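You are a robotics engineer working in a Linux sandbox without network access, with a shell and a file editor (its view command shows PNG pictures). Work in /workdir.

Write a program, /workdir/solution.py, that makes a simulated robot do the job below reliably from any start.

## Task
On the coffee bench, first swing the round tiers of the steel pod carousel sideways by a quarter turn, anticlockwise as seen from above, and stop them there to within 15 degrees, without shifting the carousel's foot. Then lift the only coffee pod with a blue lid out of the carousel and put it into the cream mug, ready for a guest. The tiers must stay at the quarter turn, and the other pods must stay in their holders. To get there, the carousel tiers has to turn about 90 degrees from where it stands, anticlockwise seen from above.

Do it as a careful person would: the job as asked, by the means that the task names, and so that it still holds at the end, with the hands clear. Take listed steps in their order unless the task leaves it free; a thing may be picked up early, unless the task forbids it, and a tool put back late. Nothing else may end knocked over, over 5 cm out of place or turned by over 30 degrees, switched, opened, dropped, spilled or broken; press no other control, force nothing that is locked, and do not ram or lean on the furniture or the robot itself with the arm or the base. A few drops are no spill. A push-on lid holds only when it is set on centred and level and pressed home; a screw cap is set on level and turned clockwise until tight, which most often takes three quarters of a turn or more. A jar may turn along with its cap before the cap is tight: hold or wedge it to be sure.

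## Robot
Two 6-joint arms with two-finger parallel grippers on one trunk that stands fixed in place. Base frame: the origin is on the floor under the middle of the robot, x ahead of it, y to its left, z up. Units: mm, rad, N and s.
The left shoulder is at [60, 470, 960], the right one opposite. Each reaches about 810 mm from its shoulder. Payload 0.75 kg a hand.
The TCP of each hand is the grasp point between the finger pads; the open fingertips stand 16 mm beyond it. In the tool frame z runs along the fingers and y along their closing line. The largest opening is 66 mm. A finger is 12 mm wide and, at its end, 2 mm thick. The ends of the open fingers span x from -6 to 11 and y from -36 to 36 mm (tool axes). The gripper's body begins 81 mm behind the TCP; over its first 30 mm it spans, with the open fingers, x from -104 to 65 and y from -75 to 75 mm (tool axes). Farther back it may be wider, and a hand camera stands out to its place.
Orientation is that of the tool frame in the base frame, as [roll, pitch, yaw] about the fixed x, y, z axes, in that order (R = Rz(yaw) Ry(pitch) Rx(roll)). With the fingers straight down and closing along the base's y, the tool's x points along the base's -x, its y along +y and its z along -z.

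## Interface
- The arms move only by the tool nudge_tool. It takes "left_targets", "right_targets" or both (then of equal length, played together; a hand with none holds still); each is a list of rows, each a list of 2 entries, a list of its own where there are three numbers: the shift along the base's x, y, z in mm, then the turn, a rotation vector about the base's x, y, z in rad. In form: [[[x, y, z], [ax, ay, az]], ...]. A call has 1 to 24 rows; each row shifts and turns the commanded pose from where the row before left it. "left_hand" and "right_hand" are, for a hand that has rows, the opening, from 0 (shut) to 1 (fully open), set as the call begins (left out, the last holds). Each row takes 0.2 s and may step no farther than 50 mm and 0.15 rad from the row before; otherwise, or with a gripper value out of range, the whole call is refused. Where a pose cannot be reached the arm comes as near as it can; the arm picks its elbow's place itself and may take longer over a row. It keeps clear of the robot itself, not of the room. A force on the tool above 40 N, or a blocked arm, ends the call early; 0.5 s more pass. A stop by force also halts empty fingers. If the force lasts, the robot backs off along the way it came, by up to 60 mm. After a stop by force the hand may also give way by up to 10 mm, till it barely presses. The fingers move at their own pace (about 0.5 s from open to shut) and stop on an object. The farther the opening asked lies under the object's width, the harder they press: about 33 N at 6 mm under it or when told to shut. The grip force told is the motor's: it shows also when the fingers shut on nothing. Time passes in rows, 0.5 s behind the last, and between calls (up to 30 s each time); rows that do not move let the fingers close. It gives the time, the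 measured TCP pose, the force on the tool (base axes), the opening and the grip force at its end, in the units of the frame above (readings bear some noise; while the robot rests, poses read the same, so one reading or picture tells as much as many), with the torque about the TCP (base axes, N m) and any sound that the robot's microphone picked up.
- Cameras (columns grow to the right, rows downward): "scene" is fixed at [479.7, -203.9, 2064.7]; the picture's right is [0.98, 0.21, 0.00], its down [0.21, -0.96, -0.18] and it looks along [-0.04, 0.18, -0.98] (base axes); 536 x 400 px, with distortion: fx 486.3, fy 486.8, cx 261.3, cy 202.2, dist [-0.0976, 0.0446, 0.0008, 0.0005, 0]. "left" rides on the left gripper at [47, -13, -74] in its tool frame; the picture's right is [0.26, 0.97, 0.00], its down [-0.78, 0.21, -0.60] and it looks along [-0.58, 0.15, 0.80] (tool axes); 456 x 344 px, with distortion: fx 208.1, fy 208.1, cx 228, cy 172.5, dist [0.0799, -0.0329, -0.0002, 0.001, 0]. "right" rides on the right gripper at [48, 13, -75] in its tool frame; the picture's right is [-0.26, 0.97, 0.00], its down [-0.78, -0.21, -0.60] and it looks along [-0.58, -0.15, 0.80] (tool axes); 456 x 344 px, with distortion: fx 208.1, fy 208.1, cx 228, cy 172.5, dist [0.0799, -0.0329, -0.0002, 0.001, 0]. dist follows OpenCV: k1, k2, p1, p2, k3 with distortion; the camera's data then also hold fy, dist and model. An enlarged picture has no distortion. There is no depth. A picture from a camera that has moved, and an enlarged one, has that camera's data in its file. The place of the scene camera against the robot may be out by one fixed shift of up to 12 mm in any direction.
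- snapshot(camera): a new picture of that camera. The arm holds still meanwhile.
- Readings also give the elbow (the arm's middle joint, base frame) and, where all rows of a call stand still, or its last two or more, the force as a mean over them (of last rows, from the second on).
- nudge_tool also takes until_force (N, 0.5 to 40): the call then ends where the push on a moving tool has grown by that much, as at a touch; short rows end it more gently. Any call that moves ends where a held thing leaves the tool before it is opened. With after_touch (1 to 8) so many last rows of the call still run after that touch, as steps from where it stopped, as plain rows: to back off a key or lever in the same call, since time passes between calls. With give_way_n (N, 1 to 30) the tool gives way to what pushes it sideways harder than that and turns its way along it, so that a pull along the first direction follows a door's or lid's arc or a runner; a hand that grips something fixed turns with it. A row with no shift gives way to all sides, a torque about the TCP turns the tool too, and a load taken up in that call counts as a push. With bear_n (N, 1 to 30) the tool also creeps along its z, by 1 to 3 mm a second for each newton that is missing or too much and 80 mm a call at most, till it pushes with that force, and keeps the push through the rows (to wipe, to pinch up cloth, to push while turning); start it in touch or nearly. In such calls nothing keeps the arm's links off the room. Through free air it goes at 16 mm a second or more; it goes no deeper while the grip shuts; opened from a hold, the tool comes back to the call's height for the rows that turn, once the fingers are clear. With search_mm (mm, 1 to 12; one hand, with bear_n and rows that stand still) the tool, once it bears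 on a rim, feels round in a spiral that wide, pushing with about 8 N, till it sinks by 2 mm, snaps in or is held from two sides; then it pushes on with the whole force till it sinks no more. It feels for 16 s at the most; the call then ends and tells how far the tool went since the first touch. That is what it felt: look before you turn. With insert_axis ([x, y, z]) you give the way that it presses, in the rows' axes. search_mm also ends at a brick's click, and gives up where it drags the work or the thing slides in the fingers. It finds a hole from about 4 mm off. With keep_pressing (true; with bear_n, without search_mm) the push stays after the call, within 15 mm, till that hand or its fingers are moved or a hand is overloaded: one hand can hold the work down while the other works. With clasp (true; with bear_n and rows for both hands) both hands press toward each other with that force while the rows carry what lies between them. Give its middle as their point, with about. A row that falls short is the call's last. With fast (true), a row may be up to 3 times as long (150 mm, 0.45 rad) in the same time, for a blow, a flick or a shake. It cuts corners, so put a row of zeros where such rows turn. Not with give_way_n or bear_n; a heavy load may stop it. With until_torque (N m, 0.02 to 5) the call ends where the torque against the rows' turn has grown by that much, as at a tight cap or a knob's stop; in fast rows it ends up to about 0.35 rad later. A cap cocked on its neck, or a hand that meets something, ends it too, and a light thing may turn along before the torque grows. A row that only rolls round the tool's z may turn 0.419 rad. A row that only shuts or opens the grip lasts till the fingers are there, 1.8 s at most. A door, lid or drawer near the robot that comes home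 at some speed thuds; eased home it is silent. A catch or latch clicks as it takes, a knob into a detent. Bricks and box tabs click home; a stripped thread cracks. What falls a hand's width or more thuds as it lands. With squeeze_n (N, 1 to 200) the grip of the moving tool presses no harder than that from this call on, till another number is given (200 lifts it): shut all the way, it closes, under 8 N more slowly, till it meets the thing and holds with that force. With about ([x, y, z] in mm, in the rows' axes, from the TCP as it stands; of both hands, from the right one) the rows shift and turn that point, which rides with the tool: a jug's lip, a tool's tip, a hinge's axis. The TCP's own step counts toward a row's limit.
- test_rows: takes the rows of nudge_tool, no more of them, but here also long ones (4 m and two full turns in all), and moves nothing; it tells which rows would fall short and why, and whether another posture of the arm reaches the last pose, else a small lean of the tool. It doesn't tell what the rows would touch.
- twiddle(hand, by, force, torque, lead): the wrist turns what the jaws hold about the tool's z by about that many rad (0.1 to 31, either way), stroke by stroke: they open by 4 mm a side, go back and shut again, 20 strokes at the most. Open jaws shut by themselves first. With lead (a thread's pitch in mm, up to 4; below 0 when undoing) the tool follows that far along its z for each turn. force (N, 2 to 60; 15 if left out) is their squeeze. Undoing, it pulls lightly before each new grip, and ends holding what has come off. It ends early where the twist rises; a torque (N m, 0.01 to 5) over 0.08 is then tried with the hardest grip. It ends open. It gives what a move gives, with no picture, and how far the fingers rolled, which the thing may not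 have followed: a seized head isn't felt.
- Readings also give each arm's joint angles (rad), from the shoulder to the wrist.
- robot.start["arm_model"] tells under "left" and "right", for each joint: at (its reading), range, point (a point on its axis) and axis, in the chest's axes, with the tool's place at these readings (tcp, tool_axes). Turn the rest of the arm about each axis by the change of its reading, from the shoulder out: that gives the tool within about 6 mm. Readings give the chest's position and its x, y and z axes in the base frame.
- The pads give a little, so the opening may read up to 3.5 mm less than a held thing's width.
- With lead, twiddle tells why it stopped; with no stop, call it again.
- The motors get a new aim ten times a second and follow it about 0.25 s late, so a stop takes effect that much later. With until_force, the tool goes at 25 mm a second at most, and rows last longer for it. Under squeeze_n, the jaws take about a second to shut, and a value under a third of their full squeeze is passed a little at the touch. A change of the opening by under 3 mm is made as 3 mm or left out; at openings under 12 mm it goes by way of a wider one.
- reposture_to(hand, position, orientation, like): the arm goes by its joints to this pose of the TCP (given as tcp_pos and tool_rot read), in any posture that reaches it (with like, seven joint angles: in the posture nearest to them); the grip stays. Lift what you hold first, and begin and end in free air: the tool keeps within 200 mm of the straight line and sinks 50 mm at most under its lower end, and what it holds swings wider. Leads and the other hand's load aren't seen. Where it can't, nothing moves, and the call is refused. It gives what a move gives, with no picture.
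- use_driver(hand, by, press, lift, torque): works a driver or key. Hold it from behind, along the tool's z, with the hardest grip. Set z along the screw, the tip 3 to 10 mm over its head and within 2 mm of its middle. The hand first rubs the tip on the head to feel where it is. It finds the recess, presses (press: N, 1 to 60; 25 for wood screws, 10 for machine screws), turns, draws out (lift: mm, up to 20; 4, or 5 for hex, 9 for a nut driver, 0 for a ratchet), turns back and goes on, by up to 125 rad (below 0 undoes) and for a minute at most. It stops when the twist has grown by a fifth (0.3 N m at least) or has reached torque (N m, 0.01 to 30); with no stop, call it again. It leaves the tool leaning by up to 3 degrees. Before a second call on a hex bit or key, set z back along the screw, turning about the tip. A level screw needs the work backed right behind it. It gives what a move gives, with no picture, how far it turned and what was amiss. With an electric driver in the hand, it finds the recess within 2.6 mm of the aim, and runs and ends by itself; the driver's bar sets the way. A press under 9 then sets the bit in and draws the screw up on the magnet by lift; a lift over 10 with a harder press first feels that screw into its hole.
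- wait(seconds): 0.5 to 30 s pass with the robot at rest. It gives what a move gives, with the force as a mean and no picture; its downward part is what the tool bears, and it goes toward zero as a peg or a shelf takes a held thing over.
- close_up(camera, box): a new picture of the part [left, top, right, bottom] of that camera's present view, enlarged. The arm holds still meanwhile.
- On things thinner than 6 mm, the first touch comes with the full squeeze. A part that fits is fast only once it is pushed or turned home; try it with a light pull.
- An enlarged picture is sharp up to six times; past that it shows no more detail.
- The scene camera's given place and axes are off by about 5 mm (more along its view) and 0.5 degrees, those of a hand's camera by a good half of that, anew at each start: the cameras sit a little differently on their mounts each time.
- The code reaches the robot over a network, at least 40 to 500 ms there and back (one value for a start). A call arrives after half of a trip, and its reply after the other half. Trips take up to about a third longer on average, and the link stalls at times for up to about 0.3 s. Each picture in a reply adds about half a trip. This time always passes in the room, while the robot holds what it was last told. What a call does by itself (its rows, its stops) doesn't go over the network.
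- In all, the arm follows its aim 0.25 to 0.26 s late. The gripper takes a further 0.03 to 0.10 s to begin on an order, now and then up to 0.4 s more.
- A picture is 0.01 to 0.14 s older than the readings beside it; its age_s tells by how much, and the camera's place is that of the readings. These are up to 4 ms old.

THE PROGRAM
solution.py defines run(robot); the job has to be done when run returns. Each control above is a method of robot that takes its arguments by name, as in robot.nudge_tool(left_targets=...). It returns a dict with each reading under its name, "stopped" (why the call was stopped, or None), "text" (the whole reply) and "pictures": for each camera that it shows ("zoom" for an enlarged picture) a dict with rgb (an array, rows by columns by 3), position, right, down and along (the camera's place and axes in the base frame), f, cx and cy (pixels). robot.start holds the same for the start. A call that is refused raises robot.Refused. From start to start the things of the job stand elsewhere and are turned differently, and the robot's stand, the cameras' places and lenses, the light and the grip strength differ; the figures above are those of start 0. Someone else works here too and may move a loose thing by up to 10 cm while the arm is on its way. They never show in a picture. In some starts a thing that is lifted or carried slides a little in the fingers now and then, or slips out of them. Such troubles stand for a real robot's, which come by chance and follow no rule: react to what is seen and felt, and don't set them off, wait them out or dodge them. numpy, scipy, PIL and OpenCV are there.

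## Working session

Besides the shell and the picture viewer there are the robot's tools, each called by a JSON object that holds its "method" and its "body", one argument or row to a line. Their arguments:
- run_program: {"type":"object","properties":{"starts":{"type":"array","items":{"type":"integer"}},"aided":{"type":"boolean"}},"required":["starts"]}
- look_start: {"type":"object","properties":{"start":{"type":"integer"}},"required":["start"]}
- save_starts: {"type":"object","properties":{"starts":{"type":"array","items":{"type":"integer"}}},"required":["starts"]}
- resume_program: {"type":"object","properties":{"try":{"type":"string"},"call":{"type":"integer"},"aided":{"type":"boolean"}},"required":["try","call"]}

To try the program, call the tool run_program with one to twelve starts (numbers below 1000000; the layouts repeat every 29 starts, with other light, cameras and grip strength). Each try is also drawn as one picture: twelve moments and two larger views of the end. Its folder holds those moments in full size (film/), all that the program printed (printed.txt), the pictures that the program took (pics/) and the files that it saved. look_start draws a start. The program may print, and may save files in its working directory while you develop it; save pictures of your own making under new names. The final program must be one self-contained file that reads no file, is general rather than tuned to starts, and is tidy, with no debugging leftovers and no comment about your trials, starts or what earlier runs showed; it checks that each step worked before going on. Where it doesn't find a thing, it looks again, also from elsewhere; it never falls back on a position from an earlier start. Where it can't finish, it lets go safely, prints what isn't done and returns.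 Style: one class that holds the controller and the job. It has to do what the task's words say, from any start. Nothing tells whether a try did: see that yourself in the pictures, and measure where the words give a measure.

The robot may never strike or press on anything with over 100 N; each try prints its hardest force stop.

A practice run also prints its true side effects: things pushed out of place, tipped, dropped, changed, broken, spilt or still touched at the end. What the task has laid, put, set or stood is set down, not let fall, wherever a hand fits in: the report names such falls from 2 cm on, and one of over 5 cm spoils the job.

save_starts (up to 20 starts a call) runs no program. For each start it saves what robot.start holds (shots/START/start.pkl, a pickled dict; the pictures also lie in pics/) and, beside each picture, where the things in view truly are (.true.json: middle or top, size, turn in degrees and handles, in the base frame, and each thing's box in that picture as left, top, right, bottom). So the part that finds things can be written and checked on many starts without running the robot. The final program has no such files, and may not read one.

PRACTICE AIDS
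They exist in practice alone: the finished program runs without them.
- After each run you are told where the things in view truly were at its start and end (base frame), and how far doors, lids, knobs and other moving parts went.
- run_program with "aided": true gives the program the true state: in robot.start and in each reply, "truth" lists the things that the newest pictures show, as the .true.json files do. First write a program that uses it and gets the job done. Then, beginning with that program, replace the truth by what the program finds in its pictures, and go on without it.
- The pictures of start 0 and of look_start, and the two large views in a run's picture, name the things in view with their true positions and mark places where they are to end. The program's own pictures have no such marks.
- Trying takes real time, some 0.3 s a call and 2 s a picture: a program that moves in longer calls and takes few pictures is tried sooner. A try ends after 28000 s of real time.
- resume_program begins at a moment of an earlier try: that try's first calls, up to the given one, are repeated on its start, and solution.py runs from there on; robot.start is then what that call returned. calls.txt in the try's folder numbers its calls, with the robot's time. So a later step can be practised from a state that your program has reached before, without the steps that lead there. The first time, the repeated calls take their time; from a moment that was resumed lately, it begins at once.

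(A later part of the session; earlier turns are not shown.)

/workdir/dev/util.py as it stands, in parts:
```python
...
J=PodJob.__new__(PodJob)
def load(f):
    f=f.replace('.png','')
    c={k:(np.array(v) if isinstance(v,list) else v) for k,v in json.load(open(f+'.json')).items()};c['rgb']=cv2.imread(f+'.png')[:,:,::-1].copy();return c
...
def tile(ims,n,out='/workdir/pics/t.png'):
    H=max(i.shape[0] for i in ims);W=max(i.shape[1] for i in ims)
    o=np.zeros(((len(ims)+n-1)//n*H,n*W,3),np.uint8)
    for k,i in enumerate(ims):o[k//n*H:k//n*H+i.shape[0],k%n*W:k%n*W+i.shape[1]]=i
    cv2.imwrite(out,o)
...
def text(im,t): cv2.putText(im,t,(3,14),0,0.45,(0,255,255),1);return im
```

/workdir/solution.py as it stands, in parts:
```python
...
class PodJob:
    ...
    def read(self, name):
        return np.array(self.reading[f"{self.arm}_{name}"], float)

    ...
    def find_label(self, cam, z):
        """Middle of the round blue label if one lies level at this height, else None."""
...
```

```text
truly, parts that move: carousel tiers turns from 0 (shut) to 360 (open) degrees: 0 at the start, 0 to 90 on the way, 90 at the end; small cup button slides from 0 (shut) to 3 (open) mm: -0 at the start, -0 to -0 on the way, -0 at the end; toaster cancel button slides from 0 (shut) to 2 (open) mm: -0 at the start, -0 to -0 on the way, -0 at the end; toaster browning dial turns from 0 (shut) to 250 (open) degrees: 100 at the start, 100 to 100 on the way, 100 at the end; toaster lever slides from 0 (shut) to 76 (open) mm: -0 at the start, -0 to -0 on the way, -0 at the end; brewer lid turns from 0 (shut) to 80 (open) degrees: -0 at the start, -0 to -0 on the way, -0 at the end; syrup pump slides from 0 (shut) to 20 (open) mm: -0 at the start, -0 to -0 on the way, -0 at the end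; large cup button slides from 0 (shut) to 3 (open) mm: -0 at the start, -0 to -0 on the way, -0 at the end

start 497985: the program ran to its end; ended at 107 s after 76 calls; force stops 0; side effects: none; picture: runs/028_start497985/film.png
truly, at the start (base frame, mm): carousel tiers middle [570.0, 115.0, 1019.0], turned to 0.0 degrees (shut 0.0, open 360.0); coffee pod middle [600.0, 161.0, 1109.0], turned -30.0 degrees; mug middle [450.0, -57.0, 977.0], turned 91.0 degrees; large cup button middle [463.0, 270.0, 1158.0], slid to -0.0 (shut 0.0, open 3.0); small cup button middle [463.0, 360.0, 1158.0], slid to -0.0 (shut 0.0, open 3.0); toaster cancel button middle [460.0, -465.0, 968.0], slid to -0.0 (shut 0.0, open 2.0); toaster browning dial middle [457.0, -525.0, 968.0], turned to 100.0 degrees (shut 0.0, open 250.0); brewer lid middle [519.0, 315.0, 1205.0], turned to -0.0 degrees (shut 0.0, open 80.0); toaster lever middle [565.0, -495.0, 1053.0], slid to -0.0 (shut 0.0, open 76.0); brass weight middle [450.0, -290.0, 955.0], turned -90.0 degrees; toaster middle [582.0, -495.0, 1025.0], turned -90.0 degrees; coffee pod middle [522.0, 142.0, 977.0], turned 150.0 degrees; coffee pod middle [522.0, 87.0, 977.0], turned -150.0 degrees; pod coffee brewer middle [590.0, 315.0, 1076.0], turned -90.0 degrees; syrup pump middle [604.0, -15.0, 1276.0], slid to -0.0 (shut 0.0, open 20.0); coffee pod middle [570.0, 60.0, 977.0], turned -90.0 degrees
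truly, at the end (base frame, mm): carousel tiers middle [570.0, 115.0, 1019.0], turned to 88.4 degrees (shut 0.0, open 360.0); coffee pod middle [458.0, -79.0, 959.0], turned -3.0 degrees; mug middle [450.0, -57.0, 977.0], turned 91.0 degrees; toaster cancel button middle [460.0, -465.0, 968.0], slid to -0.0 (shut 0.0, open 2.0); toaster browning dial middle [457.0, -525.0, 968.0], turned to 100.0 degrees (shut 0.0, open 250.0); brewer lid middle [519.0, 315.0, 1205.0], turned to -0.0 degrees (shut 0.0, open 80.0); toaster lever middle [565.0, -495.0, 1053.0], slid to -0.0 (shut 0.0, open 76.0); coffee pod middle [544.0, 163.0, 977.0], turned 118.0 degrees; coffee pod middle [541.0, 68.0, 977.0], turned -122.0 degrees; brass weight middle [450.0, -290.0, 955.0], turned -90.0 degrees; toaster middle [582.0, -495.0, 1025.0], turned -90.0 degrees; syrup pump middle [604.0, -15.0, 1276.0], slid to -0.0 (shut 0.0, open 20.0); coffee pod middle [599.0, 162.0, 977.0], turned 58.0 degrees; pod carousel middle [570.0, 115.0, 1037.0], turned -90.0 degrees; coffee pod middle [596.0, 67.0, 977.0], turned -62.0 degrees; pod coffee brewer middle [590.0, 315.0, 1076.0], turned -90.0 degrees
truly, parts that move: carousel tiers turns from 0 (shut) to 360 (open) degrees: 0 at the start, 0 to 88.7 on the way, 88.4 at the end; large cup button slides from 0 (shut) to 3 (open) mm: -0 at the start, -0 to -0 on the way, -0 at the end; small cup button slides from 0 (shut) to 3 (open) mm: -0 at the start, -0 to -0 on the way, -0 at the end; toaster cancel button slides from 0 (shut) to 2 (open) mm: -0 at the start, -0 to -0 on the way, -0 at the end; toaster browning dial turns from 0 (shut) to 250 (open) degrees: 100 at the start, 100 to 100 on the way, 100 at the end; brewer lid turns from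 0 (shut) to 80 (open) degrees: -0 at the start, -0 to -0 on the way, -0 at the end; toaster lever slides from 0 (shut) to 76 (open) mm: -0 at the start, -0 to -0 on the way, -0 at the end; syrup pump slides from 0 (shut) to 20 (open) mm: -0 at the start, -0 to -0 on the way, -0 at the end

start 585885: the program ran to its end; ended at 151 s after 100 calls; force stops 0; side effects: none; picture: runs/028_start585885/film.png
truly, at the start (base frame, mm): carousel tiers middle [520.0, 15.0, 1019.0], turned to 0.0 degrees (shut 0.0, open 360.0); coffee pod middle [550.0, 61.0, 1109.0], turned -30.0 degrees; mug middle [423.0, -137.0, 977.0], turned 167.0 degrees; small cup button middle [413.0, 260.0, 1158.0], slid to -0.0 (shut 0.0, open 3.0); toaster cancel button middle [410.0, -565.0, 968.0], slid to -0.0 (shut 0.0, open 2.0); brass weight middle [400.0, -390.0, 955.0], turned -90.0 degrees; toaster browning dial middle [407.0, -625.0, 968.0], turned to 100.0 degrees (shut 0.0, open 250.0); sugar packet dish middle [450.0, 385.0, 960.0], turned -90.0 degrees; toaster lever middle [515.0, -595.0, 1053.0], slid to -0.0 (shut 0.0, open 76.0); sugar packet middle [450.0, 385.0, 948.0], turned -82.0 degrees; sugar packet middle [450.0, 385.0, 943.0], turned -90.0 degrees; toaster middle [532.0, -595.0, 1025.0], turned -90.0 degrees; brewer lid middle [469.0, 215.0, 1205.0], turned to -0.0 degrees (shut 0.0, open 80.0); painted glass bowl middle [570.0, -340.0, 993.0], turned -90.0 degrees; dark roast pouch middle [630.0, 385.0, 1065.0], turned -80.0 degrees; pod coffee brewer middle [540.0, 215.0, 1076.0], turned -90.0 degrees
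truly, at the end (base frame, mm): carousel tiers middle [520.0, 15.0, 1019.0], turned to 89.1 degrees (shut 0.0, open 360.0); coffee pod middle [435.0, -138.0, 959.0], turned 64.0 degrees; mug middle [423.0, -137.0, 977.0], turned 167.0 degrees; small cup button middle [413.0, 260.0, 1158.0], slid to -0.0 (shut 0.0, open 3.0); sugar packet dish middle [450.0, 385.0, 960.0], turned -90.0 degrees; sugar packet middle [450.0, 385.0, 948.0], turned -82.0 degrees; sugar packet middle [450.0, 385.0, 943.0], turned -90.0 degrees; coffee pod middle [492.0, -32.0, 977.0], turned -121.0 degrees; coffee pod middle [493.0, 63.0, 977.0], turned 119.0 degrees; syrup pump middle [554.0, -115.0, 1276.0], slid to -0.0 (shut 0.0, open 20.0); brewer lid middle [469.0, 215.0, 1205.0], turned to -0.0 degrees (shut 0.0, open 80.0); coffee pod middle [547.0, -33.0, 977.0], turned -61.0 degrees; syrup bottle middle [570.0, -115.0, 1077.0], turned -90.0 degrees; pod carousel middle [520.0, 15.0, 1037.0], turned -90.0 degrees; coffee pod middle [548.0, 62.0, 977.0], turned 59.0 degrees; coffee pod middle [575.0, 14.0, 977.0], turned -1.0 degrees
truly, parts that move: carousel tiers turns from 0 (shut) to 360 (open) degrees: 0 at the start, 0 to 89.1 on the way, 89.1 at the end; small cup button slides from 0 (shut) to 3 (open) mm: -0 at the start, -0 to -0 on the way, -0 at the end; toaster cancel button slides from 0 (shut) to 2 (open) mm: -0 at the start, -0 to -0 on the way, -0 at the end; toaster browning dial turns from 0 (shut) to 250 (open) degrees: 100 at the start, 100 to 100 on the way, 100 at the end; toaster lever slides from 0 (shut) to 76 (open) mm: -0 at the start, -0 to -0 on the way, -0 at the end; brewer lid turns from 0 (shut) to 80 (open) degrees: -0 at the start, -0 to -0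 on the way, -0 at the end; large cup button slides from 0 (shut) to 3 (open) mm: -0 at the start, -0 to -0 on the way, -0 at the end; syrup pump slides from 0 (shut) to 20 (open) mm: -0 at the start, -0 to -0 on the way, -0 at the end

start 703046: the program ran to its end; ended at 139 s after 97 calls; force stops 0; side effects: none; picture: runs/028_start703046/film.png
truly, at the start (base frame, mm): carousel tiers middle [620.0, 115.0, 1019.0], turned to 0.0 degrees (shut 0.0, open 360.0); coffee pod middle [650.0, 161.0, 1109.0], turned -30.0 degrees; mug middle [519.0, -56.0, 977.0], turned 165.0 degrees; small cup button middle [513.0, 360.0, 1158.0], slid to -0.0 (shut 0.0, open 3.0); toaster cancel button middle [510.0, -465.0, 968.0], slid to -0.0 (shut 0.0, open 2.0); toaster browning dial middle [507.0, -525.0, 968.0], turned to 100.0 degrees (shut 0.0, open 250.0); brewer lid middle [569.0, 315.0, 1205.0], turned to -0.0 degrees (shut 0.0, open 80.0); sugar packet dish middle [550.0, 485.0, 960.0], turned -90.0 degrees; sugar packet middle [550.0, 485.0, 948.0], turned -82.0 degrees; toaster lever middle [615.0, -495.0, 1053.0], slid to -0.0 (shut 0.0, open 76.0); brass weight middle [500.0, -290.0, 955.0], turned -90.0 degrees; toaster middle [632.0, -495.0, 1025.0], turned -90.0 degrees; pod coffee brewer middle [640.0, 315.0, 1076.0], turned -90.0 degrees; dark roast pouch middle [730.0, 485.0, 1065.0], turned -80.0 degrees
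truly, at the end (base frame, mm): carousel tiers middle [620.0, 115.0, 1019.0], turned to 88.1 degrees (shut 0.0, open 360.0); coffee pod middle [535.0, -61.0, 959.0], turned 13.0 degrees; mug middle [519.0, -56.0, 977.0], turned 165.0 degrees; brewer lid middle [569.0, 315.0, 1205.0], turned to -0.0 degrees (shut 0.0, open 80.0); small cup button middle [513.0, 360.0, 1158.0], slid to -0.0 (shut 0.0, open 3.0); toaster cancel button middle [510.0, -465.0, 968.0], slid to -0.0 (shut 0.0, open 2.0); toaster browning dial middle [507.0, -525.0, 968.0], turned to 100.0 degrees (shut 0.0, open 250.0); coffee pod middle [594.0, 164.0, 977.0], turned 118.0 degrees; coffee pod middle [591.0, 68.0, 977.0], turned -122.0 degrees; syrup pump middle [654.0, -15.0, 1276.0], slid to -0.0 (shut 0.0, open 20.0); toaster lever middle [615.0, -495.0, 1053.0], slid to -0.0 (shut 0.0, open 76.0); pod carousel middle [620.0, 115.0, 1037.0], turned -90.0 degrees; coffee pod middle [649.0, 162.0, 977.0], turned 58.0 degrees; coffee pod middle [646.0, 66.0, 977.0], turned -62.0 degrees; brass weight middle [500.0, -290.0, 955.0], turned -90.0 degrees; syrup bottle middle [670.0, -15.0, 1077.0], turned -90.0 degrees
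truly, parts that move: carousel tiers turns from 0 (shut) to 360 (open) degrees: 0 at the start, 0 to 88.1 on the way, 88.1 at the end; small cup button slides from 0 (shut) to 3 (open) mm: -0 at the start, -0 to -0 on the way, -0 at the end; toaster cancel button slides from 0 (shut) to 2 (open) mm: -0 at the start, -0 to -0 on the way, -0 at the end; toaster browning dial turns from 0 (shut) to 250 (open) degrees: 100 at the start, 100 to 100 on the way, 100 at the end; brewer lid turns from 0 (shut) to 80 (open) degrees: -0 at the start, -0 to -0 on the way, -0 at the end; toaster lever slides from 0 (shut) to 76 (open) mm: -0 at the start, -0 to -0 on the way, -0 at the end; large cup button slides from 0 (shut) to 3 (open) mm: -0 at the start, -0 to -0 on the way, -0 at the end; syrup pump slides from 0 (shut) to 20 (open) mm: -0 at the start, -0 to -0 on the way, -0 at the end

start 820178: the program ran to its end; ended at 287 s after 194 calls; force stops 0; side effects: none; picture: runs/028_start820178/film.png
truly, at the start (base frame, mm): carousel tiers middle [620.0, 15.0, 1019.0], turned to 0.0 degrees (shut 0.0, open 360.0); coffee pod middle [650.0, 61.0, 1109.0], turned -30.0 degrees; mug middle [490.0, -137.0, 977.0], turned 178.0 degrees; toaster cancel button middle [510.0, -565.0, 968.0], slid to -0.0 (shut 0.0, open 2.0); brass weight middle [500.0, -390.0, 955.0], turned -90.0 degrees; toaster browning dial middle [507.0, -625.0, 968.0], turned to 100.0 degrees (shut 0.0, open 250.0); sugar packet dish middle [550.0, 385.0, 960.0], turned -90.0 degrees; sugar packet middle [550.0, 385.0, 948.0], turned -82.0 degrees; toaster lever middle [615.0, -595.0, 1053.0], slid to -0.0 (shut 0.0, open 76.0); brewer lid middle [569.0, 215.0, 1205.0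], turned to -0.0 degrees (shut 0.0, open 80.0); toaster middle [632.0, -595.0, 1025.0], turned -90.0 degrees; painted glass bowl middle [670.0, -340.0, 993.0], turned -90.0 degrees
truly, at the end (base frame, mm): carousel tiers middle [620.0, 15.0, 1019.0], turned to 89.5 degrees (shut 0.0, open 360.0); coffee pod middle [506.0, -139.0, 959.0], turned 126.0 degrees; mug middle [490.0, -137.0, 977.0], turned 178.0 degrees; large cup button middle [513.0, 170.0, 1158.0], slid to -0.0 (shut 0.0, open 3.0); coffee pod middle [592.0, -32.0, 977.0], turned -120.0 degrees; coffee pod middle [593.0, 63.0, 977.0], turned 120.0 degrees; brewer lid middle [569.0, 215.0, 1205.0], turned to -0.0 degrees (shut 0.0, open 80.0); syrup pump middle [654.0, -115.0, 1276.0], slid to -0.0 (shut 0.0, open 20.0); coffee pod middle [647.0, -33.0, 977.0], turned -60.0 degrees; pod carousel middle [620.0, 15.0, 1037.0], turned -90.0 degrees; syrup bottle middle [670.0, -115.0, 1077.0], turned -90.0 degrees; coffee pod middle [648.0, 62.0, 977.0], turned 60.0 degrees; coffee pod middle [675.0, 15.0, 977.0], turned 0.0 degrees; pod coffee brewer middle [640.0, 215.0, 1076.0], turned -90.0 degrees; sugar packet dish middle [550.0, 385.0, 960.0], turned -90.0 degrees; brewer water tank middle [731.0, 215.0, 1132.0], turned -90.0 degrees
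truly, parts that move: carousel tiers turns from 0 (shut) to 360 (open) degrees: 0 at the start, 0 to 89.5 on the way, 89.5 at the end; toaster cancel button slides from 0 (shut) to 2 (open) mm: -0 at the start, -0 to -0 on the way, -0 at the end; toaster browning dial turns from 0 (shut) to 250 (open) degrees: 100 at the start, 100 to 100 on the way, 100 at the end; toaster lever slides from 0 (shut) to 76 (open) mm: -0 at the start, -0 to -0 on the way, -0 at the end; brewer lid turns from 0 (shut) to 80 (open) degrees: -0 at the start, -0 to -0 on the way, -0 at the end; syrup pump slides from 0 (shut) to 20 (open) mm: -0 at the start, -0 to -0 on the way, -0 at the end; large cup button slides from 0 (shut) to 3 (open) mm: -0 at the start, -0 to -0 on the way, -0 at the end; small cup button slides from 0 (shut) to 3 (open) mm: -0 at the start, -0 to -0 on the way, -0 at the end
Backing off: the hand camera does not make out the pod

start 937371: the program ran to its end; ended at 131 s after 87 calls; force stops 0; side effects: none; picture: runs/028_start937371/film.png
truly, at the start (base frame, mm): carousel tiers middle [520.0, 115.0, 1019.0], turned to 0.0 degrees (shut 0.0, open 360.0); coffee pod middle [550.0, 161.0, 1109.0], turned -30.0 degrees; mug middle [393.0, -119.0, 977.0], turned -106.0 degrees; large cup button middle [411.0, 260.0, 1158.0], slid to -0.0 (shut 0.0, open 3.0); small cup button middle [404.0, 350.0, 1158.0], slid to -0.0 (shut 0.0, open 3.0); brewer lid middle [464.0, 309.0, 1205.0], turned to -0.0 degrees (shut 0.0, open 80.0); toaster cancel button middle [410.0, -465.0, 968.0], slid to -0.0 (shut 0.0, open 2.0); toaster browning dial middle [407.0, -525.0, 968.0], turned to 100.0 degrees (shut 0.0, open 250.0); toaster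 lever middle [515.0, -495.0, 1053.0], slid to -0.0 (shut 0.0, open 76.0); toaster middle [532.0, -495.0, 1025.0], turned -90.0 degrees; brass weight middle [400.0, -290.0, 955.0], turned -90.0 degrees; coffee pod middle [472.0, 142.0, 977.0], turned 150.0 degrees; coffee pod middle [472.0, 87.0, 977.0], turned -150.0 degrees; pod coffee brewer middle [535.0, 314.0, 1076.0], turned -86.0 degrees; syrup pump middle [554.0, -15.0, 1276.0], slid to -0.0 (shut 0.0, open 20.0); coffee pod middle [520.0, 60.0, 977.0], turned -90.0 degrees
truly, at the end (base frame, mm): carousel tiers middle [520.0, 115.0, 1019.0], turned to 90.0 degrees (shut 0.0, open 360.0); coffee pod middle [393.0, -99.0, 959.0], turned -6.0 degrees; mug middle [393.0, -119.0, 977.0], turned -106.0 degrees; large cup button middle [411.0, 260.0, 1158.0], slid to -0.0 (shut 0.0, open 3.0); toaster cancel button middle [410.0, -465.0, 968.0], slid to -0.0 (shut 0.0, open 2.0); toaster browning dial middle [407.0, -525.0, 968.0], turned to 100.0 degrees (shut 0.0, open 250.0); toaster lever middle [515.0, -495.0, 1053.0], slid to -0.0 (shut 0.0, open 76.0); small cup button middle [404.0, 350.0, 1158.0], slid to -0.0 (shut 0.0, open 3.0); brewer lid middle [464.0, 309.0, 1205.0], turned to -0.0 degrees (shut 0.0, open 80.0); toaster middle [532.0, -495.0, 1025.0], turned -90.0 degrees; brass weight middle [400.0, -290.0, 955.0], turned -90.0 degrees; coffee pod middle [492.0, 163.0, 977.0], turned 120.0 degrees; coffee pod middle [492.0, 67.0, 977.0], turned -120.0 degrees; syrup pump middle [554.0, -15.0, 1276.0], slid to -0.0 (shut 0.0, open 20.0); pod carousel middle [520.0, 115.0, 1037.0], turned -90.0 degrees; coffee pod middle [548.0, 163.0, 977.0], turned 60.0 degrees
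truly, parts that move: carousel tiers turns from 0 (shut) to 360 (open) degrees: 0 at the start, 0 to 90.5 on the way, 90 at the end; large cup button slides from 0 (shut) to 3 (open) mm: -0 at the start, -0 to -0 on the way, -0 at the end; small cup button slides from 0 (shut) to 3 (open) mm: -0 at the start, -0 to -0 on the way, -0 at the end; brewer lid turns from 0 (shut) to 80 (open) degrees: -0 at the start, -0 to -0 on the way, -0 at the end; toaster cancel button slides from 0 (shut) to 2 (open) mm: -0 at the start, -0 to -0 on the way, -0 at the end; toaster browning dial turns from 0 (shut) to 250 (open) degrees: 100 at the start, 100 to 100 on the way, 100 at the end; toaster lever slides from 0 (shut) to 76 (open) mm: -0 at the start, -0 to -0 on the way, -0 at the end; syrup pump slides from 0 (shut) to 20 (open) mm: -0 at the start, -0 to -0 on the way, -0 at the end
```

```bash
cd /workdir && md5sum solution.py && wc -l solution.py && for s in 125329 820178; do echo "== $s"; ls runs/028_start$s; cat runs/028_start$s/printed.txt; ls runs/028_start$s/pics | grep png | tr '\n' ' '; echo; done; sed -n 1,60p dev/util.py
```

```text
788a5e54e5f913e30d2ea2e4435cfc24  solution.py
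938 solution.py
== 125329
calls.txt
film
film.png
pics
printed.txt
solution.py
Backing off: the hand camera does not make out the pod
000_left.png 000_right.png 000_scene.png 001_scene.png 002_zoom.png 003_scene.png 004_zoom.png 009_right.png 010_zoom.png 011_zoom.png 014_scene.png 015_zoom.png 019_scene.png 026_scene.png 027_zoom.png 031_scene.png 038_scene.png 039_zoom.png 042_scene.png 049_scene.png 050_zoom.png 051_scene.png 052_zoom.png 053_scene.png 054_zoom.png 062_left.png 063_zoom.png 064_zoom.png 065_scene.png 067_zoom.png 068_scene.png 079_zoom.png 088_scene.png 089_zoom.png 090_scene.png 091_zoom.png 098_zoom.png 101_zoom.png 105_zoom.png 107_scene.png 109_zoom.png 112_zoom.png 114_zoom.png 117_zoom.png 121_scene.png 122_zoom.png 123_scene.png 124_zoom.png 131_zoom.png 134_zoom.png 138_zoom.png 139_scene.png 141_zoom.png 142_scene.png 152_scene.png 153_zoom.png 154_zoom.png 158_zoom.png 166_scene.png 167_zoom.png 168_scene.png 169_zoom.png 
== 820178
calls.txt
film
film.png
pics
printed.txt
solution.py
Backing off: the hand camera does not make out the pod
000_left.png 000_right.png 000_scene.png 001_scene.png 002_zoom.png 003_scene.png 004_zoom.png 010_right.png 011_zoom.png 012_zoom.png 015_scene.png 016_zoom.png 021_scene.png 028_scene.png 029_zoom.png 034_scene.png 041_scene.png 042_zoom.png 047_scene.png 054_scene.png 055_zoom.png 060_scene.png 067_scene.png 068_zoom.png 069_scene.png 070_zoom.png 071_scene.png 072_zoom.png 078_left.png 079_zoom.png 080_zoom.png 081_scene.png 083_zoom.png 084_scene.png 096_zoom.png 105_scene.png 106_zoom.png 107_scene.png 108_zoom.png 116_zoom.png 120_zoom.png 124_zoom.png 125_scene.png 128_zoom.png 130_zoom.png 132_zoom.png 134_zoom.png 139_scene.png 140_zoom.png 141_scene.png 142_zoom.png 148_zoom.png 149_scene.png 151_zoom.png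 152_scene.png 163_zoom.png 171_scene.png 172_zoom.png 173_scene.png 174_zoom.png 179_zoom.png 183_zoom.png 187_zoom.png 188_scene.png 190_zoom.png 191_scene.png 202_scene.png 203_zoom.png 204_zoom.png 208_zoom.png 215_scene.png 216_zoom.png 217_scene.png 218_zoom.png 
import json,pickle,glob,numpy as np,cv2
np.set_printoptions(precision=2,suppress=True,linewidth=200)
def build():
    return ''.join(open(f).read() for f in sorted(glob.glob('/workdir/dev/p[0-9]_*.py')))
G={};exec(build(),G);globals().update({k:v for k,v in G.items() if not k.startswith('__')})
J=PodJob.__new__(PodJob)
def load(f):
    f=f.replace('.png','')
    c={k:(np.array(v) if isinstance(v,list) else v) for k,v in json.load(open(f+'.json')).items()};c['rgb']=cv2.imread(f+'.png')[:,:,::-1].copy();return c
def start(s): return pickle.load(open(f'/workdir/shots/{s}/start.pkl','rb'))
def truth(s):
    T={}
    for t in json.load(open(f'/workdir/shots/{s}/pics/000_scene.true.json'))['things']: T.setdefault(t['name'],t)
    m=T['mug'];mug=np.array(m['centre'])-19*J.level(m['yaw']);mug[2]=1025
    return np.array(T['carousel tiers']['pivot']),np.array(T['coffee pod']['centre'])+[0,0,22],mug
def draw(c,P,im=None,col=(0,0,255),sc=1):
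    if im is None: im=cv2.resize(c['rgb'][:,:,::-1],None,fx=sc,fy=sc,interpolation=cv2.INTER_CUBIC)
    for u in J.project(c,P): cv2.circle(im,(int(round((u[0]+.5)*sc-.5)),int(round((u[1]+.5)*sc-.5))),1,col,-1)
    return im
def tile(ims,n,out='/workdir/pics/t.png'):
    H=max(i.shape[0] for i in ims);W=max(i.shape[1] for i in ims)
    o=np.zeros(((len(ims)+n-1)//n*H,n*W,3),np.uint8)
    for k,i in enumerate(ims):o[k//n*H:k//n*H+i.shape[0],k%n*W:k%n*W+i.shape[1]]=i
    cv2.imwrite(out,o)
def pk(run,by,kind='enlarge'):
    out=[]
    for f in sorted(glob.glob(f'/workdir/runs/{run}/[0-9]*_{kind}_*.pkl')):
        d=pickle.load(open(f,'rb'));d['f']=f[14:]
        if by in d['by']: out.append(d)
    return out
def bgr(c): return c['rgb'][:,:,::-1].copy()
def text(im,t): cv2.putText(im,t,(3,14),0,0.45,(0,255,255),1);return im
```

```bash
cd /workdir && grep -n "does not make out" -B45 -A12 solution.py | sed -n 1,160p; grep -n "def find_label" -A45 solution.py
```

```text
604-            slack = REACH - self.stretch(arm, lid + self.offset[arm] + self.lift(lid) * UP, attitude)
605-            options.append((min(slack, self.room(lid, attitude) - 12, 25 + slack / 100), heading))
606-        margin, heading = max(options)
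607-        return self.attitude(heading, tilt), margin
608-
609-    def plan_carry(self, *places):
610-        """The arm and tilt with which to hold the pod at each of these places, if any. Steep is better."""
611-        options = []
612-        for arm in SIDE:
613-            for tilt in range(50, 83, 4):
614-                margin = min(self.plan_grip(arm, place, tilt)[1] for place in places)
615-                if margin > 0:
616-                    options.append((min(margin, 20) - 0.4 * tilt - max(tilt - 70, 0), arm, tilt))
617-        return max(options)[1:] if options else (None, None)
618-
619-    def plan_delivery(self, lid):
620-        """Arm and tilt for taking the pod, and whether it goes straight to the mug rather than by way of the bench."""
621-        mouth = self.rim + RELEASE_HEIGHT * UP
622-        arm, tilt = self.plan_carry(lid, mouth)
623-        if arm and tilt <= 70 and self.plan_grip(arm, mouth, tilt)[1] > 10:
624-            return arm, tilt, True
625-        rest = self.plan_resting_place()
626-        if arm and (np.linalg.norm(lid - rest) < 30 or not self.plan_carry(rest, mouth)[0]):
627-            return arm, tilt, True
628-        return *self.plan_carry(lid), False
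629-
630-    def plan_resting_place(self):
631-        """The lid's place for a pod that stands on the bench, as handy for both arms as can be."""
632-        places = [np.r_[self.hub[:2] + [-FREE_STRIP, y], BENCH_Z + POD_HEIGHT] for y in range(-100, 61, 20)]
633-        return max(places, key=lambda place: min(self.apart(place, self.rim) - 100,
634-                                                 *(self.plan_grip(arm, place, 54)[1] for arm in SIDE)))
635-
636-    # ------------------------------------------------------------------ getting about
637-
638-    def approach(self, thing, back, up, attitude, **options):
639-        """Bring the pinch point to this far before and above a thing."""
640-        ahead = self.level(self.bearing(attitude.apply(UP)))
641-        self.move(thing + self.offset[self.arm] - back * ahead + up * UP - attitude.apply(PINCH), attitude, **options)
642-
643-    def inspect(self, what, thing, back, up, attitude, sight, *details):
644-        """Sight a thing from this far before and above it or, failing that, from farther off."""
645-        for farther, higher in ((0, 0), (12, 16), (30, 0), (30, 22)):
646-            self.approach(thing, back + farther, up + higher, attitude, within=6)
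647-            if sight(*details):
648-                return
649:        raise self.Trouble(f"the hand camera does not make out {what}")
650-
651-    def stand_back(self):
652-        """Wait in front of the bench, out of the scene camera's way."""
653-        side = SIDE[self.arm]
654-        place = self.hub + [-240, 30 * side - 10, 85]
655-        if np.linalg.norm(self.pose()[0] - place) > 25:
656-            self.move(place, self.attitude(10 - 30 * side, 60), speed=150, within=15)
657-
658-    def use(self, arm):
659-        """Work with this arm from now on, if any. An arm that is not used waits before its shoulder."""
660-        last = self.arm
661-        for self.arm in SIDE:
374:    def find_label(self, cam, z):
375-        """Middle of the round blue label if one lies level at this height, else None."""
376-        best, least = None, 0.45
377-        for patch in self.blue_patches(cam, 4 + 8 * cam["f"] / (cam["position"][2] - z))[1]:
378-            hull = self.on_plane(cam, patch, z)[:, :2].astype(np.float32)
379-            middle, radius = cv2.minEnclosingCircle(hull)
380-            misfit = abs(radius / LABEL_RADIUS - 1) + 1 - cv2.contourArea(hull) / (np.pi * radius ** 2)
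381-            if misfit < least - 0.05:
382-                best, least = np.r_[middle, z], misfit
383-        return best
384-
385-    def label_print(self, cam, lid):
386-        """The label as from straight above, two pixels to the mm."""
387-        xs, ys = np.meshgrid(*[np.arange(-40, 41) / 2] * 2)
388-        pixels = self.project(cam, lid + np.stack([xs, ys, 0 * xs], -1))
389-        red = np.nan_to_num(self.sample(cam["rgb"][..., 0].astype(np.float32), pixels))
390-        return cv2.GaussianBlur(red, (0, 0), 1)
391-
392-    @staticmethod
393-    def print_turn(before, after):
394-        """How far a label's print has turned between two views of it, and how alike they are then (up to 1)."""
395-        disc = cv2.circle(np.zeros((65, 65), np.float32), (32, 32), 32, 1, -1)
396-        options = []
397-        for angle in range(-85, 86):
398-            turned = cv2.warpAffine(before, cv2.getRotationMatrix2D((40, 40), -angle, 1), before.shape)[8:-8, 8:-8]
399-            options.append((cv2.matchTemplate(after, turned, cv2.TM_CCOEFF_NORMED, mask=disc).max(), angle))
400-        return max(options)[::-1]
401-
402-    def find_carousel(self, cam):
403-        """Middles of the top tier and of the blue lid on it, and the lid's print; or None."""
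404-        lid = self.find_label(cam, TIER_Z + POD_HEIGHT)
405-        if lid is None:
406-            return None
407-        hub = self.match(cam, self.ring(TIER_RADIUS, RAIL_HEIGHT / 2, -1), lid - POD_HEIGHT * UP, 64, 8)[0]
408-        near = self.enlarge(cam, hub, 125)
409-        outline = np.vstack([self.ring(RAIL_RADIUS + wire, RAIL_HEIGHT, 0) for wire in (-1.3, 1.3)]
410-                            + [self.ring(TIER_RADIUS, 0, -1, 96)])
411-        hub, score = self.match(near, outline, hub, 12, 1)
412-        lid = self.find_label(near, lid[2])
413-        if lid is None or score < 0.2 or self.apart(hub, lid) > TIER_RADIUS:
414-            return None
415-        return hub, lid, self.label_print(near, lid)
416-
417-    def mug_outline(self, eye, depth):
418-        """The mug's rim and its sides down to depth, seen from eye; all from the rim's middle."""
419-        middle, along, outward = self.ring(RIM_RADIUS, -RIM_ROUNDING, 1).transpose(1, 0, 2)
```

```bash
cd /workdir && cmp solution.py runs/028_start125329/solution.py && echo same && cat > /tmp/chk.py <<'E'
exec(open('/workdir/dev/util.py').read())
ims=[]
for s,lo,show in ((125329,85,['090_scene','098_zoom','105_zoom','121_scene']),(820178,100,['107_scene','116_zoom','124_zoom','139_scene'])):
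    print(s)
    for f in sorted(glob.glob(f'/workdir/runs/028_start{s}/pics/*_scene.png')):
        n=int(f.split('/')[-1][:3])
        if n>=lo: print('  ',n,J.find_label(load(f),974.))
    for n in show:
        ims.append(text(cv2.resize(cv2.imread(f'/workdir/runs/028_start{s}/pics/{n}.png'),(480,360)),f'{s} {n}'))
tile(ims,4,'/workdir/pics/backoff.png')
E
python3 /tmp/chk.py
```

```text
same
125329
   88 [388.68  88.14 974.  ]
   90 [388.68  88.14 974.  ]
   107 [388.68  88.14 974.  ]
   121 [403.99  -6.19 974.  ]
   123 [403.99  -6.19 974.  ]
   139 [403.99  -6.19 974.  ]
   142 [404.88  -6.66 974.  ]
   152 None
   166 None
   168 None
820178
   105 [485.71  62.14 974.  ]
   107 [485.73  62.16 974.  ]
   125 [485.71  62.14 974.  ]
   139 [502.05 -11.5  974.  ]
   141 [502.05 -11.5  974.  ]
   149 [502.05 -11.5  974.  ]
   152 [501.83 -11.35 974.  ]
   171 [486.69  64.32 974.  ]
   173 [486.69  64.32 974.  ]
   188 [486.69  64.32 974.  ]
   191 [486.53  64.18 974.  ]
   202 [ 387.7  -188.76  974.  ]
   215 [ 504.47 -129.14  974.  ]
   217 [ 504.47 -129.14  974.  ]
```

View /workdir/pics/backoff.png

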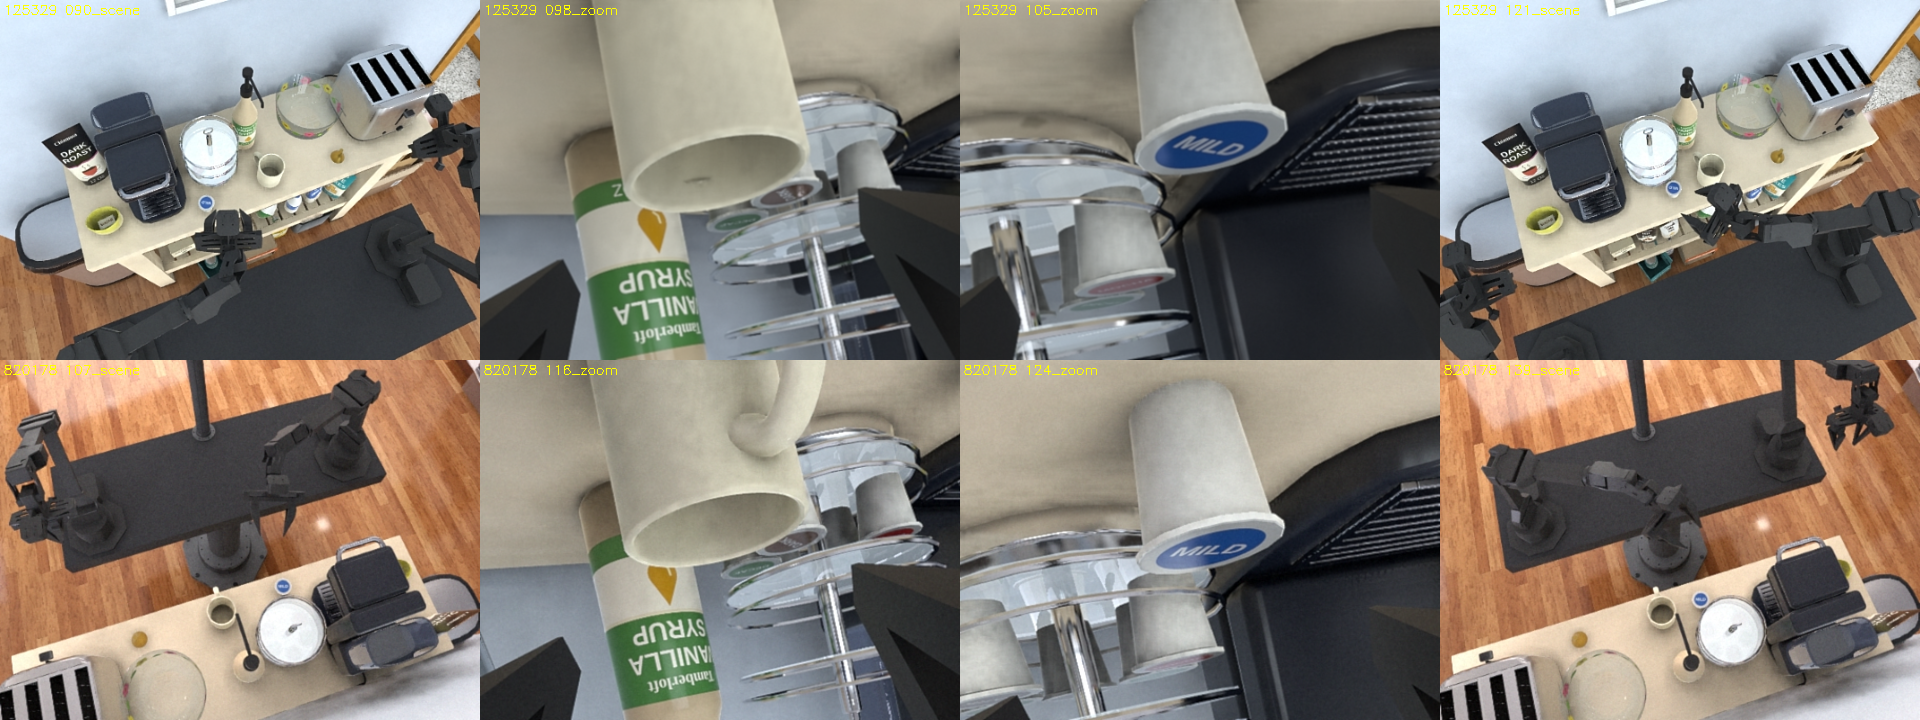

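```bash
cd /workdir && sed -n 122,174p runs/028_start820178/calls.txt | cut -c1-230; echo; sed -n 800,938p solution.py
```

```text
122 175.4 s close_up
123 175.8 s snapshot
124 176.0 s close_up
125 179.5 s nudge_tool
126 180.4 s nudge_tool
127 184.1 s nudge_tool
128 186.1 s nudge_tool
129 186.3 s close_up
130 186.6 s snapshot
131 188.1 s nudge_tool
132 188.3 s close_up
133 188.5 s snapshot
134 190.1 s nudge_tool
135 192.3 s nudge_tool
136 193.4 s nudge_tool
137 195.7 s nudge_tool
138 196.9 s wait
139 200.4 s nudge_tool
140 201.4 s nudge_tool
141 202.5 s nudge_tool
142 204.9 s nudge_tool
143 205.1 s close_up
144 210.3 s nudge_tool
145 212.8 s nudge_tool
146 214.3 s nudge_tool
147 217.3 s nudge_tool
148 218.8 s nudge_tool
149 220.5 s nudge_tool
150 220.7 s snapshot
151 221.3 s close_up
152 221.6 s snapshot
153 221.8 s close_up
154 225.1 s nudge_tool
155 225.9 s nudge_tool
156 229.8 s nudge_tool
157 232.5 s nudge_tool
158 232.7 s close_up
159 239.9 s nudge_tool
160 241.2 s nudge_tool
161 241.3 s close_up
162 243.5 s nudge_tool
163 245.6 s nudge_tool
164 247.8 s nudge_tool
165 248.0 s close_up
166 248.2 s snapshot
167 249.8 s nudge_tool
168 249.9 s close_up
169 250.2 s snapshot
170 251.7 s nudge_tool
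171 253.7 s nudge_tool
172 255.8 s nudge_tool
173 257.0 s wait
174 260.4 s nudge_tool


    # ------------------------------------------------------------------ moving the pod

    def gauge_mug(self, tilt):
        """The arm's offset over the mug, measured while no pod blocks the hand camera's view."""
        attitude = self.plan_grip(self.arm, self.rim + RELEASE_HEIGHT * UP, tilt)[0]
        steeper = self.attitude(self.bearing(attitude.apply(UP)), min(tilt, 55))
        self.inspect("the mug", self.rim, 110, 65, steeper, self.sight_mug, 32, 32, 4, 0.38)
        self.inspect("the mug", self.rim, 25, 45, attitude, self.sight_mug, 14, 5, 0, 0.25)
        self.approach(self.rim, 70, 90, attitude)
        self.stand_back()
        return self.offset[self.arm]

    def pick(self, lid, tilt):
        """Pinch the pod by its flange and lift it clear, away from the ring on the carousel's pole."""
        attitude = self.plan_grip(self.arm, lid, tilt)[0]
        steeper = self.attitude(self.bearing(attitude.apply(UP)), min(tilt, 64))
        for back, up, turned, span in ((95, 58, steeper, 50), (35, max(38, tilt - 24), attitude, 18)):
            self.inspect("the pod", lid, back, up, turned, self.sight_lid, lid, span)
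            self.check_unmoved(lid)
        self.approach(lid, 22, 16, attitude, speed=40, within=5)
        self.approach(lid, 0, 0, attitude, speed=20, within=2.5)
        self.grip()
        if self.apart(lid, self.hub) < STAND_RADIUS - 4:
            lid = self.on_tier(STAND_RADIUS - 2, self.bearing(lid - self.hub))
            self.approach(lid, 0, 5, attitude, speed=25, within=4)
        self.approach(lid, 0, self.lift(lid), attitude, speed=40, within=6)
        self.approach(lid, np.clip(lid[0] - self.hub[0] + FREE_STRIP, 0, 50), self.lift(lid), attitude, speed=60)

    def carry_to_front(self, tilt):
        """Take the pod to over the free strip of bench before the carousel, the hand headed so that it reaches."""
        side, offset = SIDE[self.arm], self.offset[self.arm]
        front, (_, y, z) = self.hub + FREE_STRIP * self.level(195), self.aim[0] - offset
        place = np.array([front[0], min(y, front[1]), np.clip(z, RIM_Z + POD_HEIGHT + 25, TIER_Z + POD_HEIGHT + 36)])
        heading = 0.5 * self.bearing(self.aim[1].apply(UP)) + 5 - 15 * side
        for turn in range(0, 60, 3):
            attitude = self.attitude(heading - side * turn, tilt)
            if self.stretch(self.arm, place + offset, attitude) < REACH - 8:
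                break
        self.approach(place, 0, 0, attitude)

    def set_down(self, place, tilt):
        """Stand the pod with its lid at this place."""
        attitude, height = self.plan_grip(self.arm, place, tilt)[0], self.lift(place)
        self.approach(place, 10, height, attitude)
        place = place - self.sight_load()
        self.approach(place, 0, 25, attitude, speed=60, within=5)
        self.glide(self.aim[0] - (25 + height / 10) * UP, attitude, speed=20)
        self.release()
        self.approach(place, 10, height, attitude, speed=50)

    def rest_on_bench(self, tilt):
        self.set_down(self.plan_resting_place(), min(tilt, 60))

    def lower_into_mug(self, attitude, sure):
        """Let go of the pod in the mug's mouth. Unless sure of its place, only where the hand camera sees it."""
        place = self.rim - self.sight_load()
        self.approach(place, 0, POD_HEIGHT + 20, attitude, speed=70, within=5)
        self.approach(place, 0, POD_HEIGHT - 11, attitude, speed=25, within=5)
        if not self.sight_mug(8, 4, 0, 0.2) and not sure:
            self.approach(place, 0, POD_HEIGHT + 25, attitude, speed=40)
            return False
        self.approach(place, 0, RELEASE_HEIGHT, attitude, speed=20, within=3.5)
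        self.release()
        self.approach(place, 5, 55, attitude, speed=40)
        self.approach(place, 70, 90, attitude)
        return True

    def deliver(self, tilt, offset):
        """Put the held pod into the mug, following the mug if it is moved. Tells whether it could."""
        for retry in range(3):
            self.offset[self.arm] = offset
            attitude, margin = self.plan_grip(self.arm, self.rim + RELEASE_HEIGHT * UP, tilt)
            if margin < 0:
                break
            self.approach(self.rim, 90, 100, attitude)
            rim = self.find_mug(self.look())
            if rim is None:
                self.stand_back()
                rim = self.find_mug(self.look())
            if rim is not None and self.apart(rim, self.rim) > 5:
                self.rim = rim
            elif self.lower_into_mug(attitude, sure=retry > 0 and rim is not None):
                return True
        return False

    def move_pod(self, lid):
        """Take the pod to the mug or, if that is not handy, to the bench."""
        arm, tilt, direct = self.plan_delivery(lid)
        self.get_ready(arm)
        offset = self.gauge_mug(tilt) if direct else None
        self.pick(lid, tilt)
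        self.carry_to_front(tilt)
        if not (direct and self.deliver(tilt, offset)):
            self.rest_on_bench(tilt)

    def serve_pod(self):
        """Move the pod on from wherever it stands, until it is seen in the mug."""
        for tries_left in range(7, -1, -1):
            self.rim = self.seek(self.find_mug, "the mug")
            lid = self.seek(self.find_pod, "the blue pod")
            if self.apart(lid, self.rim) < RIM_RADIUS:
                return
            if not tries_left:
                raise self.Trouble("no hand gets the pod there")
            if lid[2] > TIER_Z and not self.plan_carry(lid)[0]:
                self.turn_tiers()
            else:
                self.attempt(self.move_pod, lid)
                self.stand_back()

    def back_off(self):
        """Lift the hand out of whatever it was at, and stand a held pod on the bench."""
        if not self.holding and self.read("grip_width") > 30:
            self.set_opening(FULL_OPENING)
        place, attitude = self.pose()
        place += 40 * UP
        excess = max(self.stretch(self.arm, place, attitude) - REACH + 10, 0)
        self.move(place - excess * self.unit(place - self.shoulder(self.arm)), attitude, speed=40)
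        if self.holding:
            self.carry_to_front(60)
            self.rest_on_bench(60)

    def work(self):
        to_do = {"the quarter turn of the tiers": self.turn_tiers, "the blue pod into the mug": self.serve_pod}
        try:
            for name, step in list(to_do.items()):
                step()
                del to_do[name]
        except (self.Trouble, self.robot.Refused) as trouble:
            print(f"Not done: {' and '.join(to_do)} ({trouble})")
            try:
                self.back_off()
            except (self.Trouble, self.robot.Refused) as trouble:
                print(f"The hand is not clear ({trouble})")


def run(robot):
    PodJob(robot).work()
```

View /workdir/runs/028_start820178/film.png

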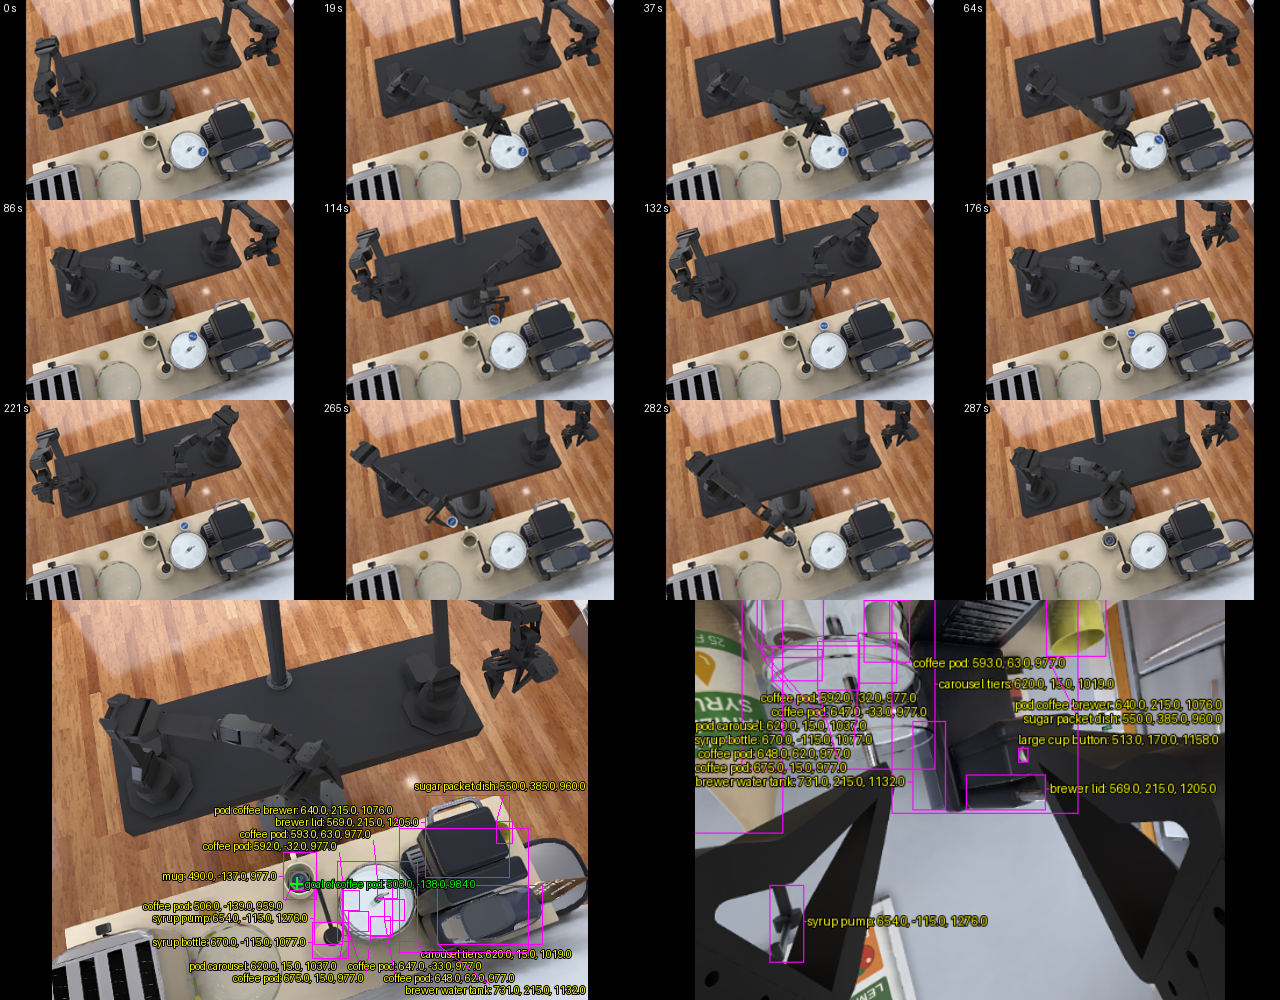

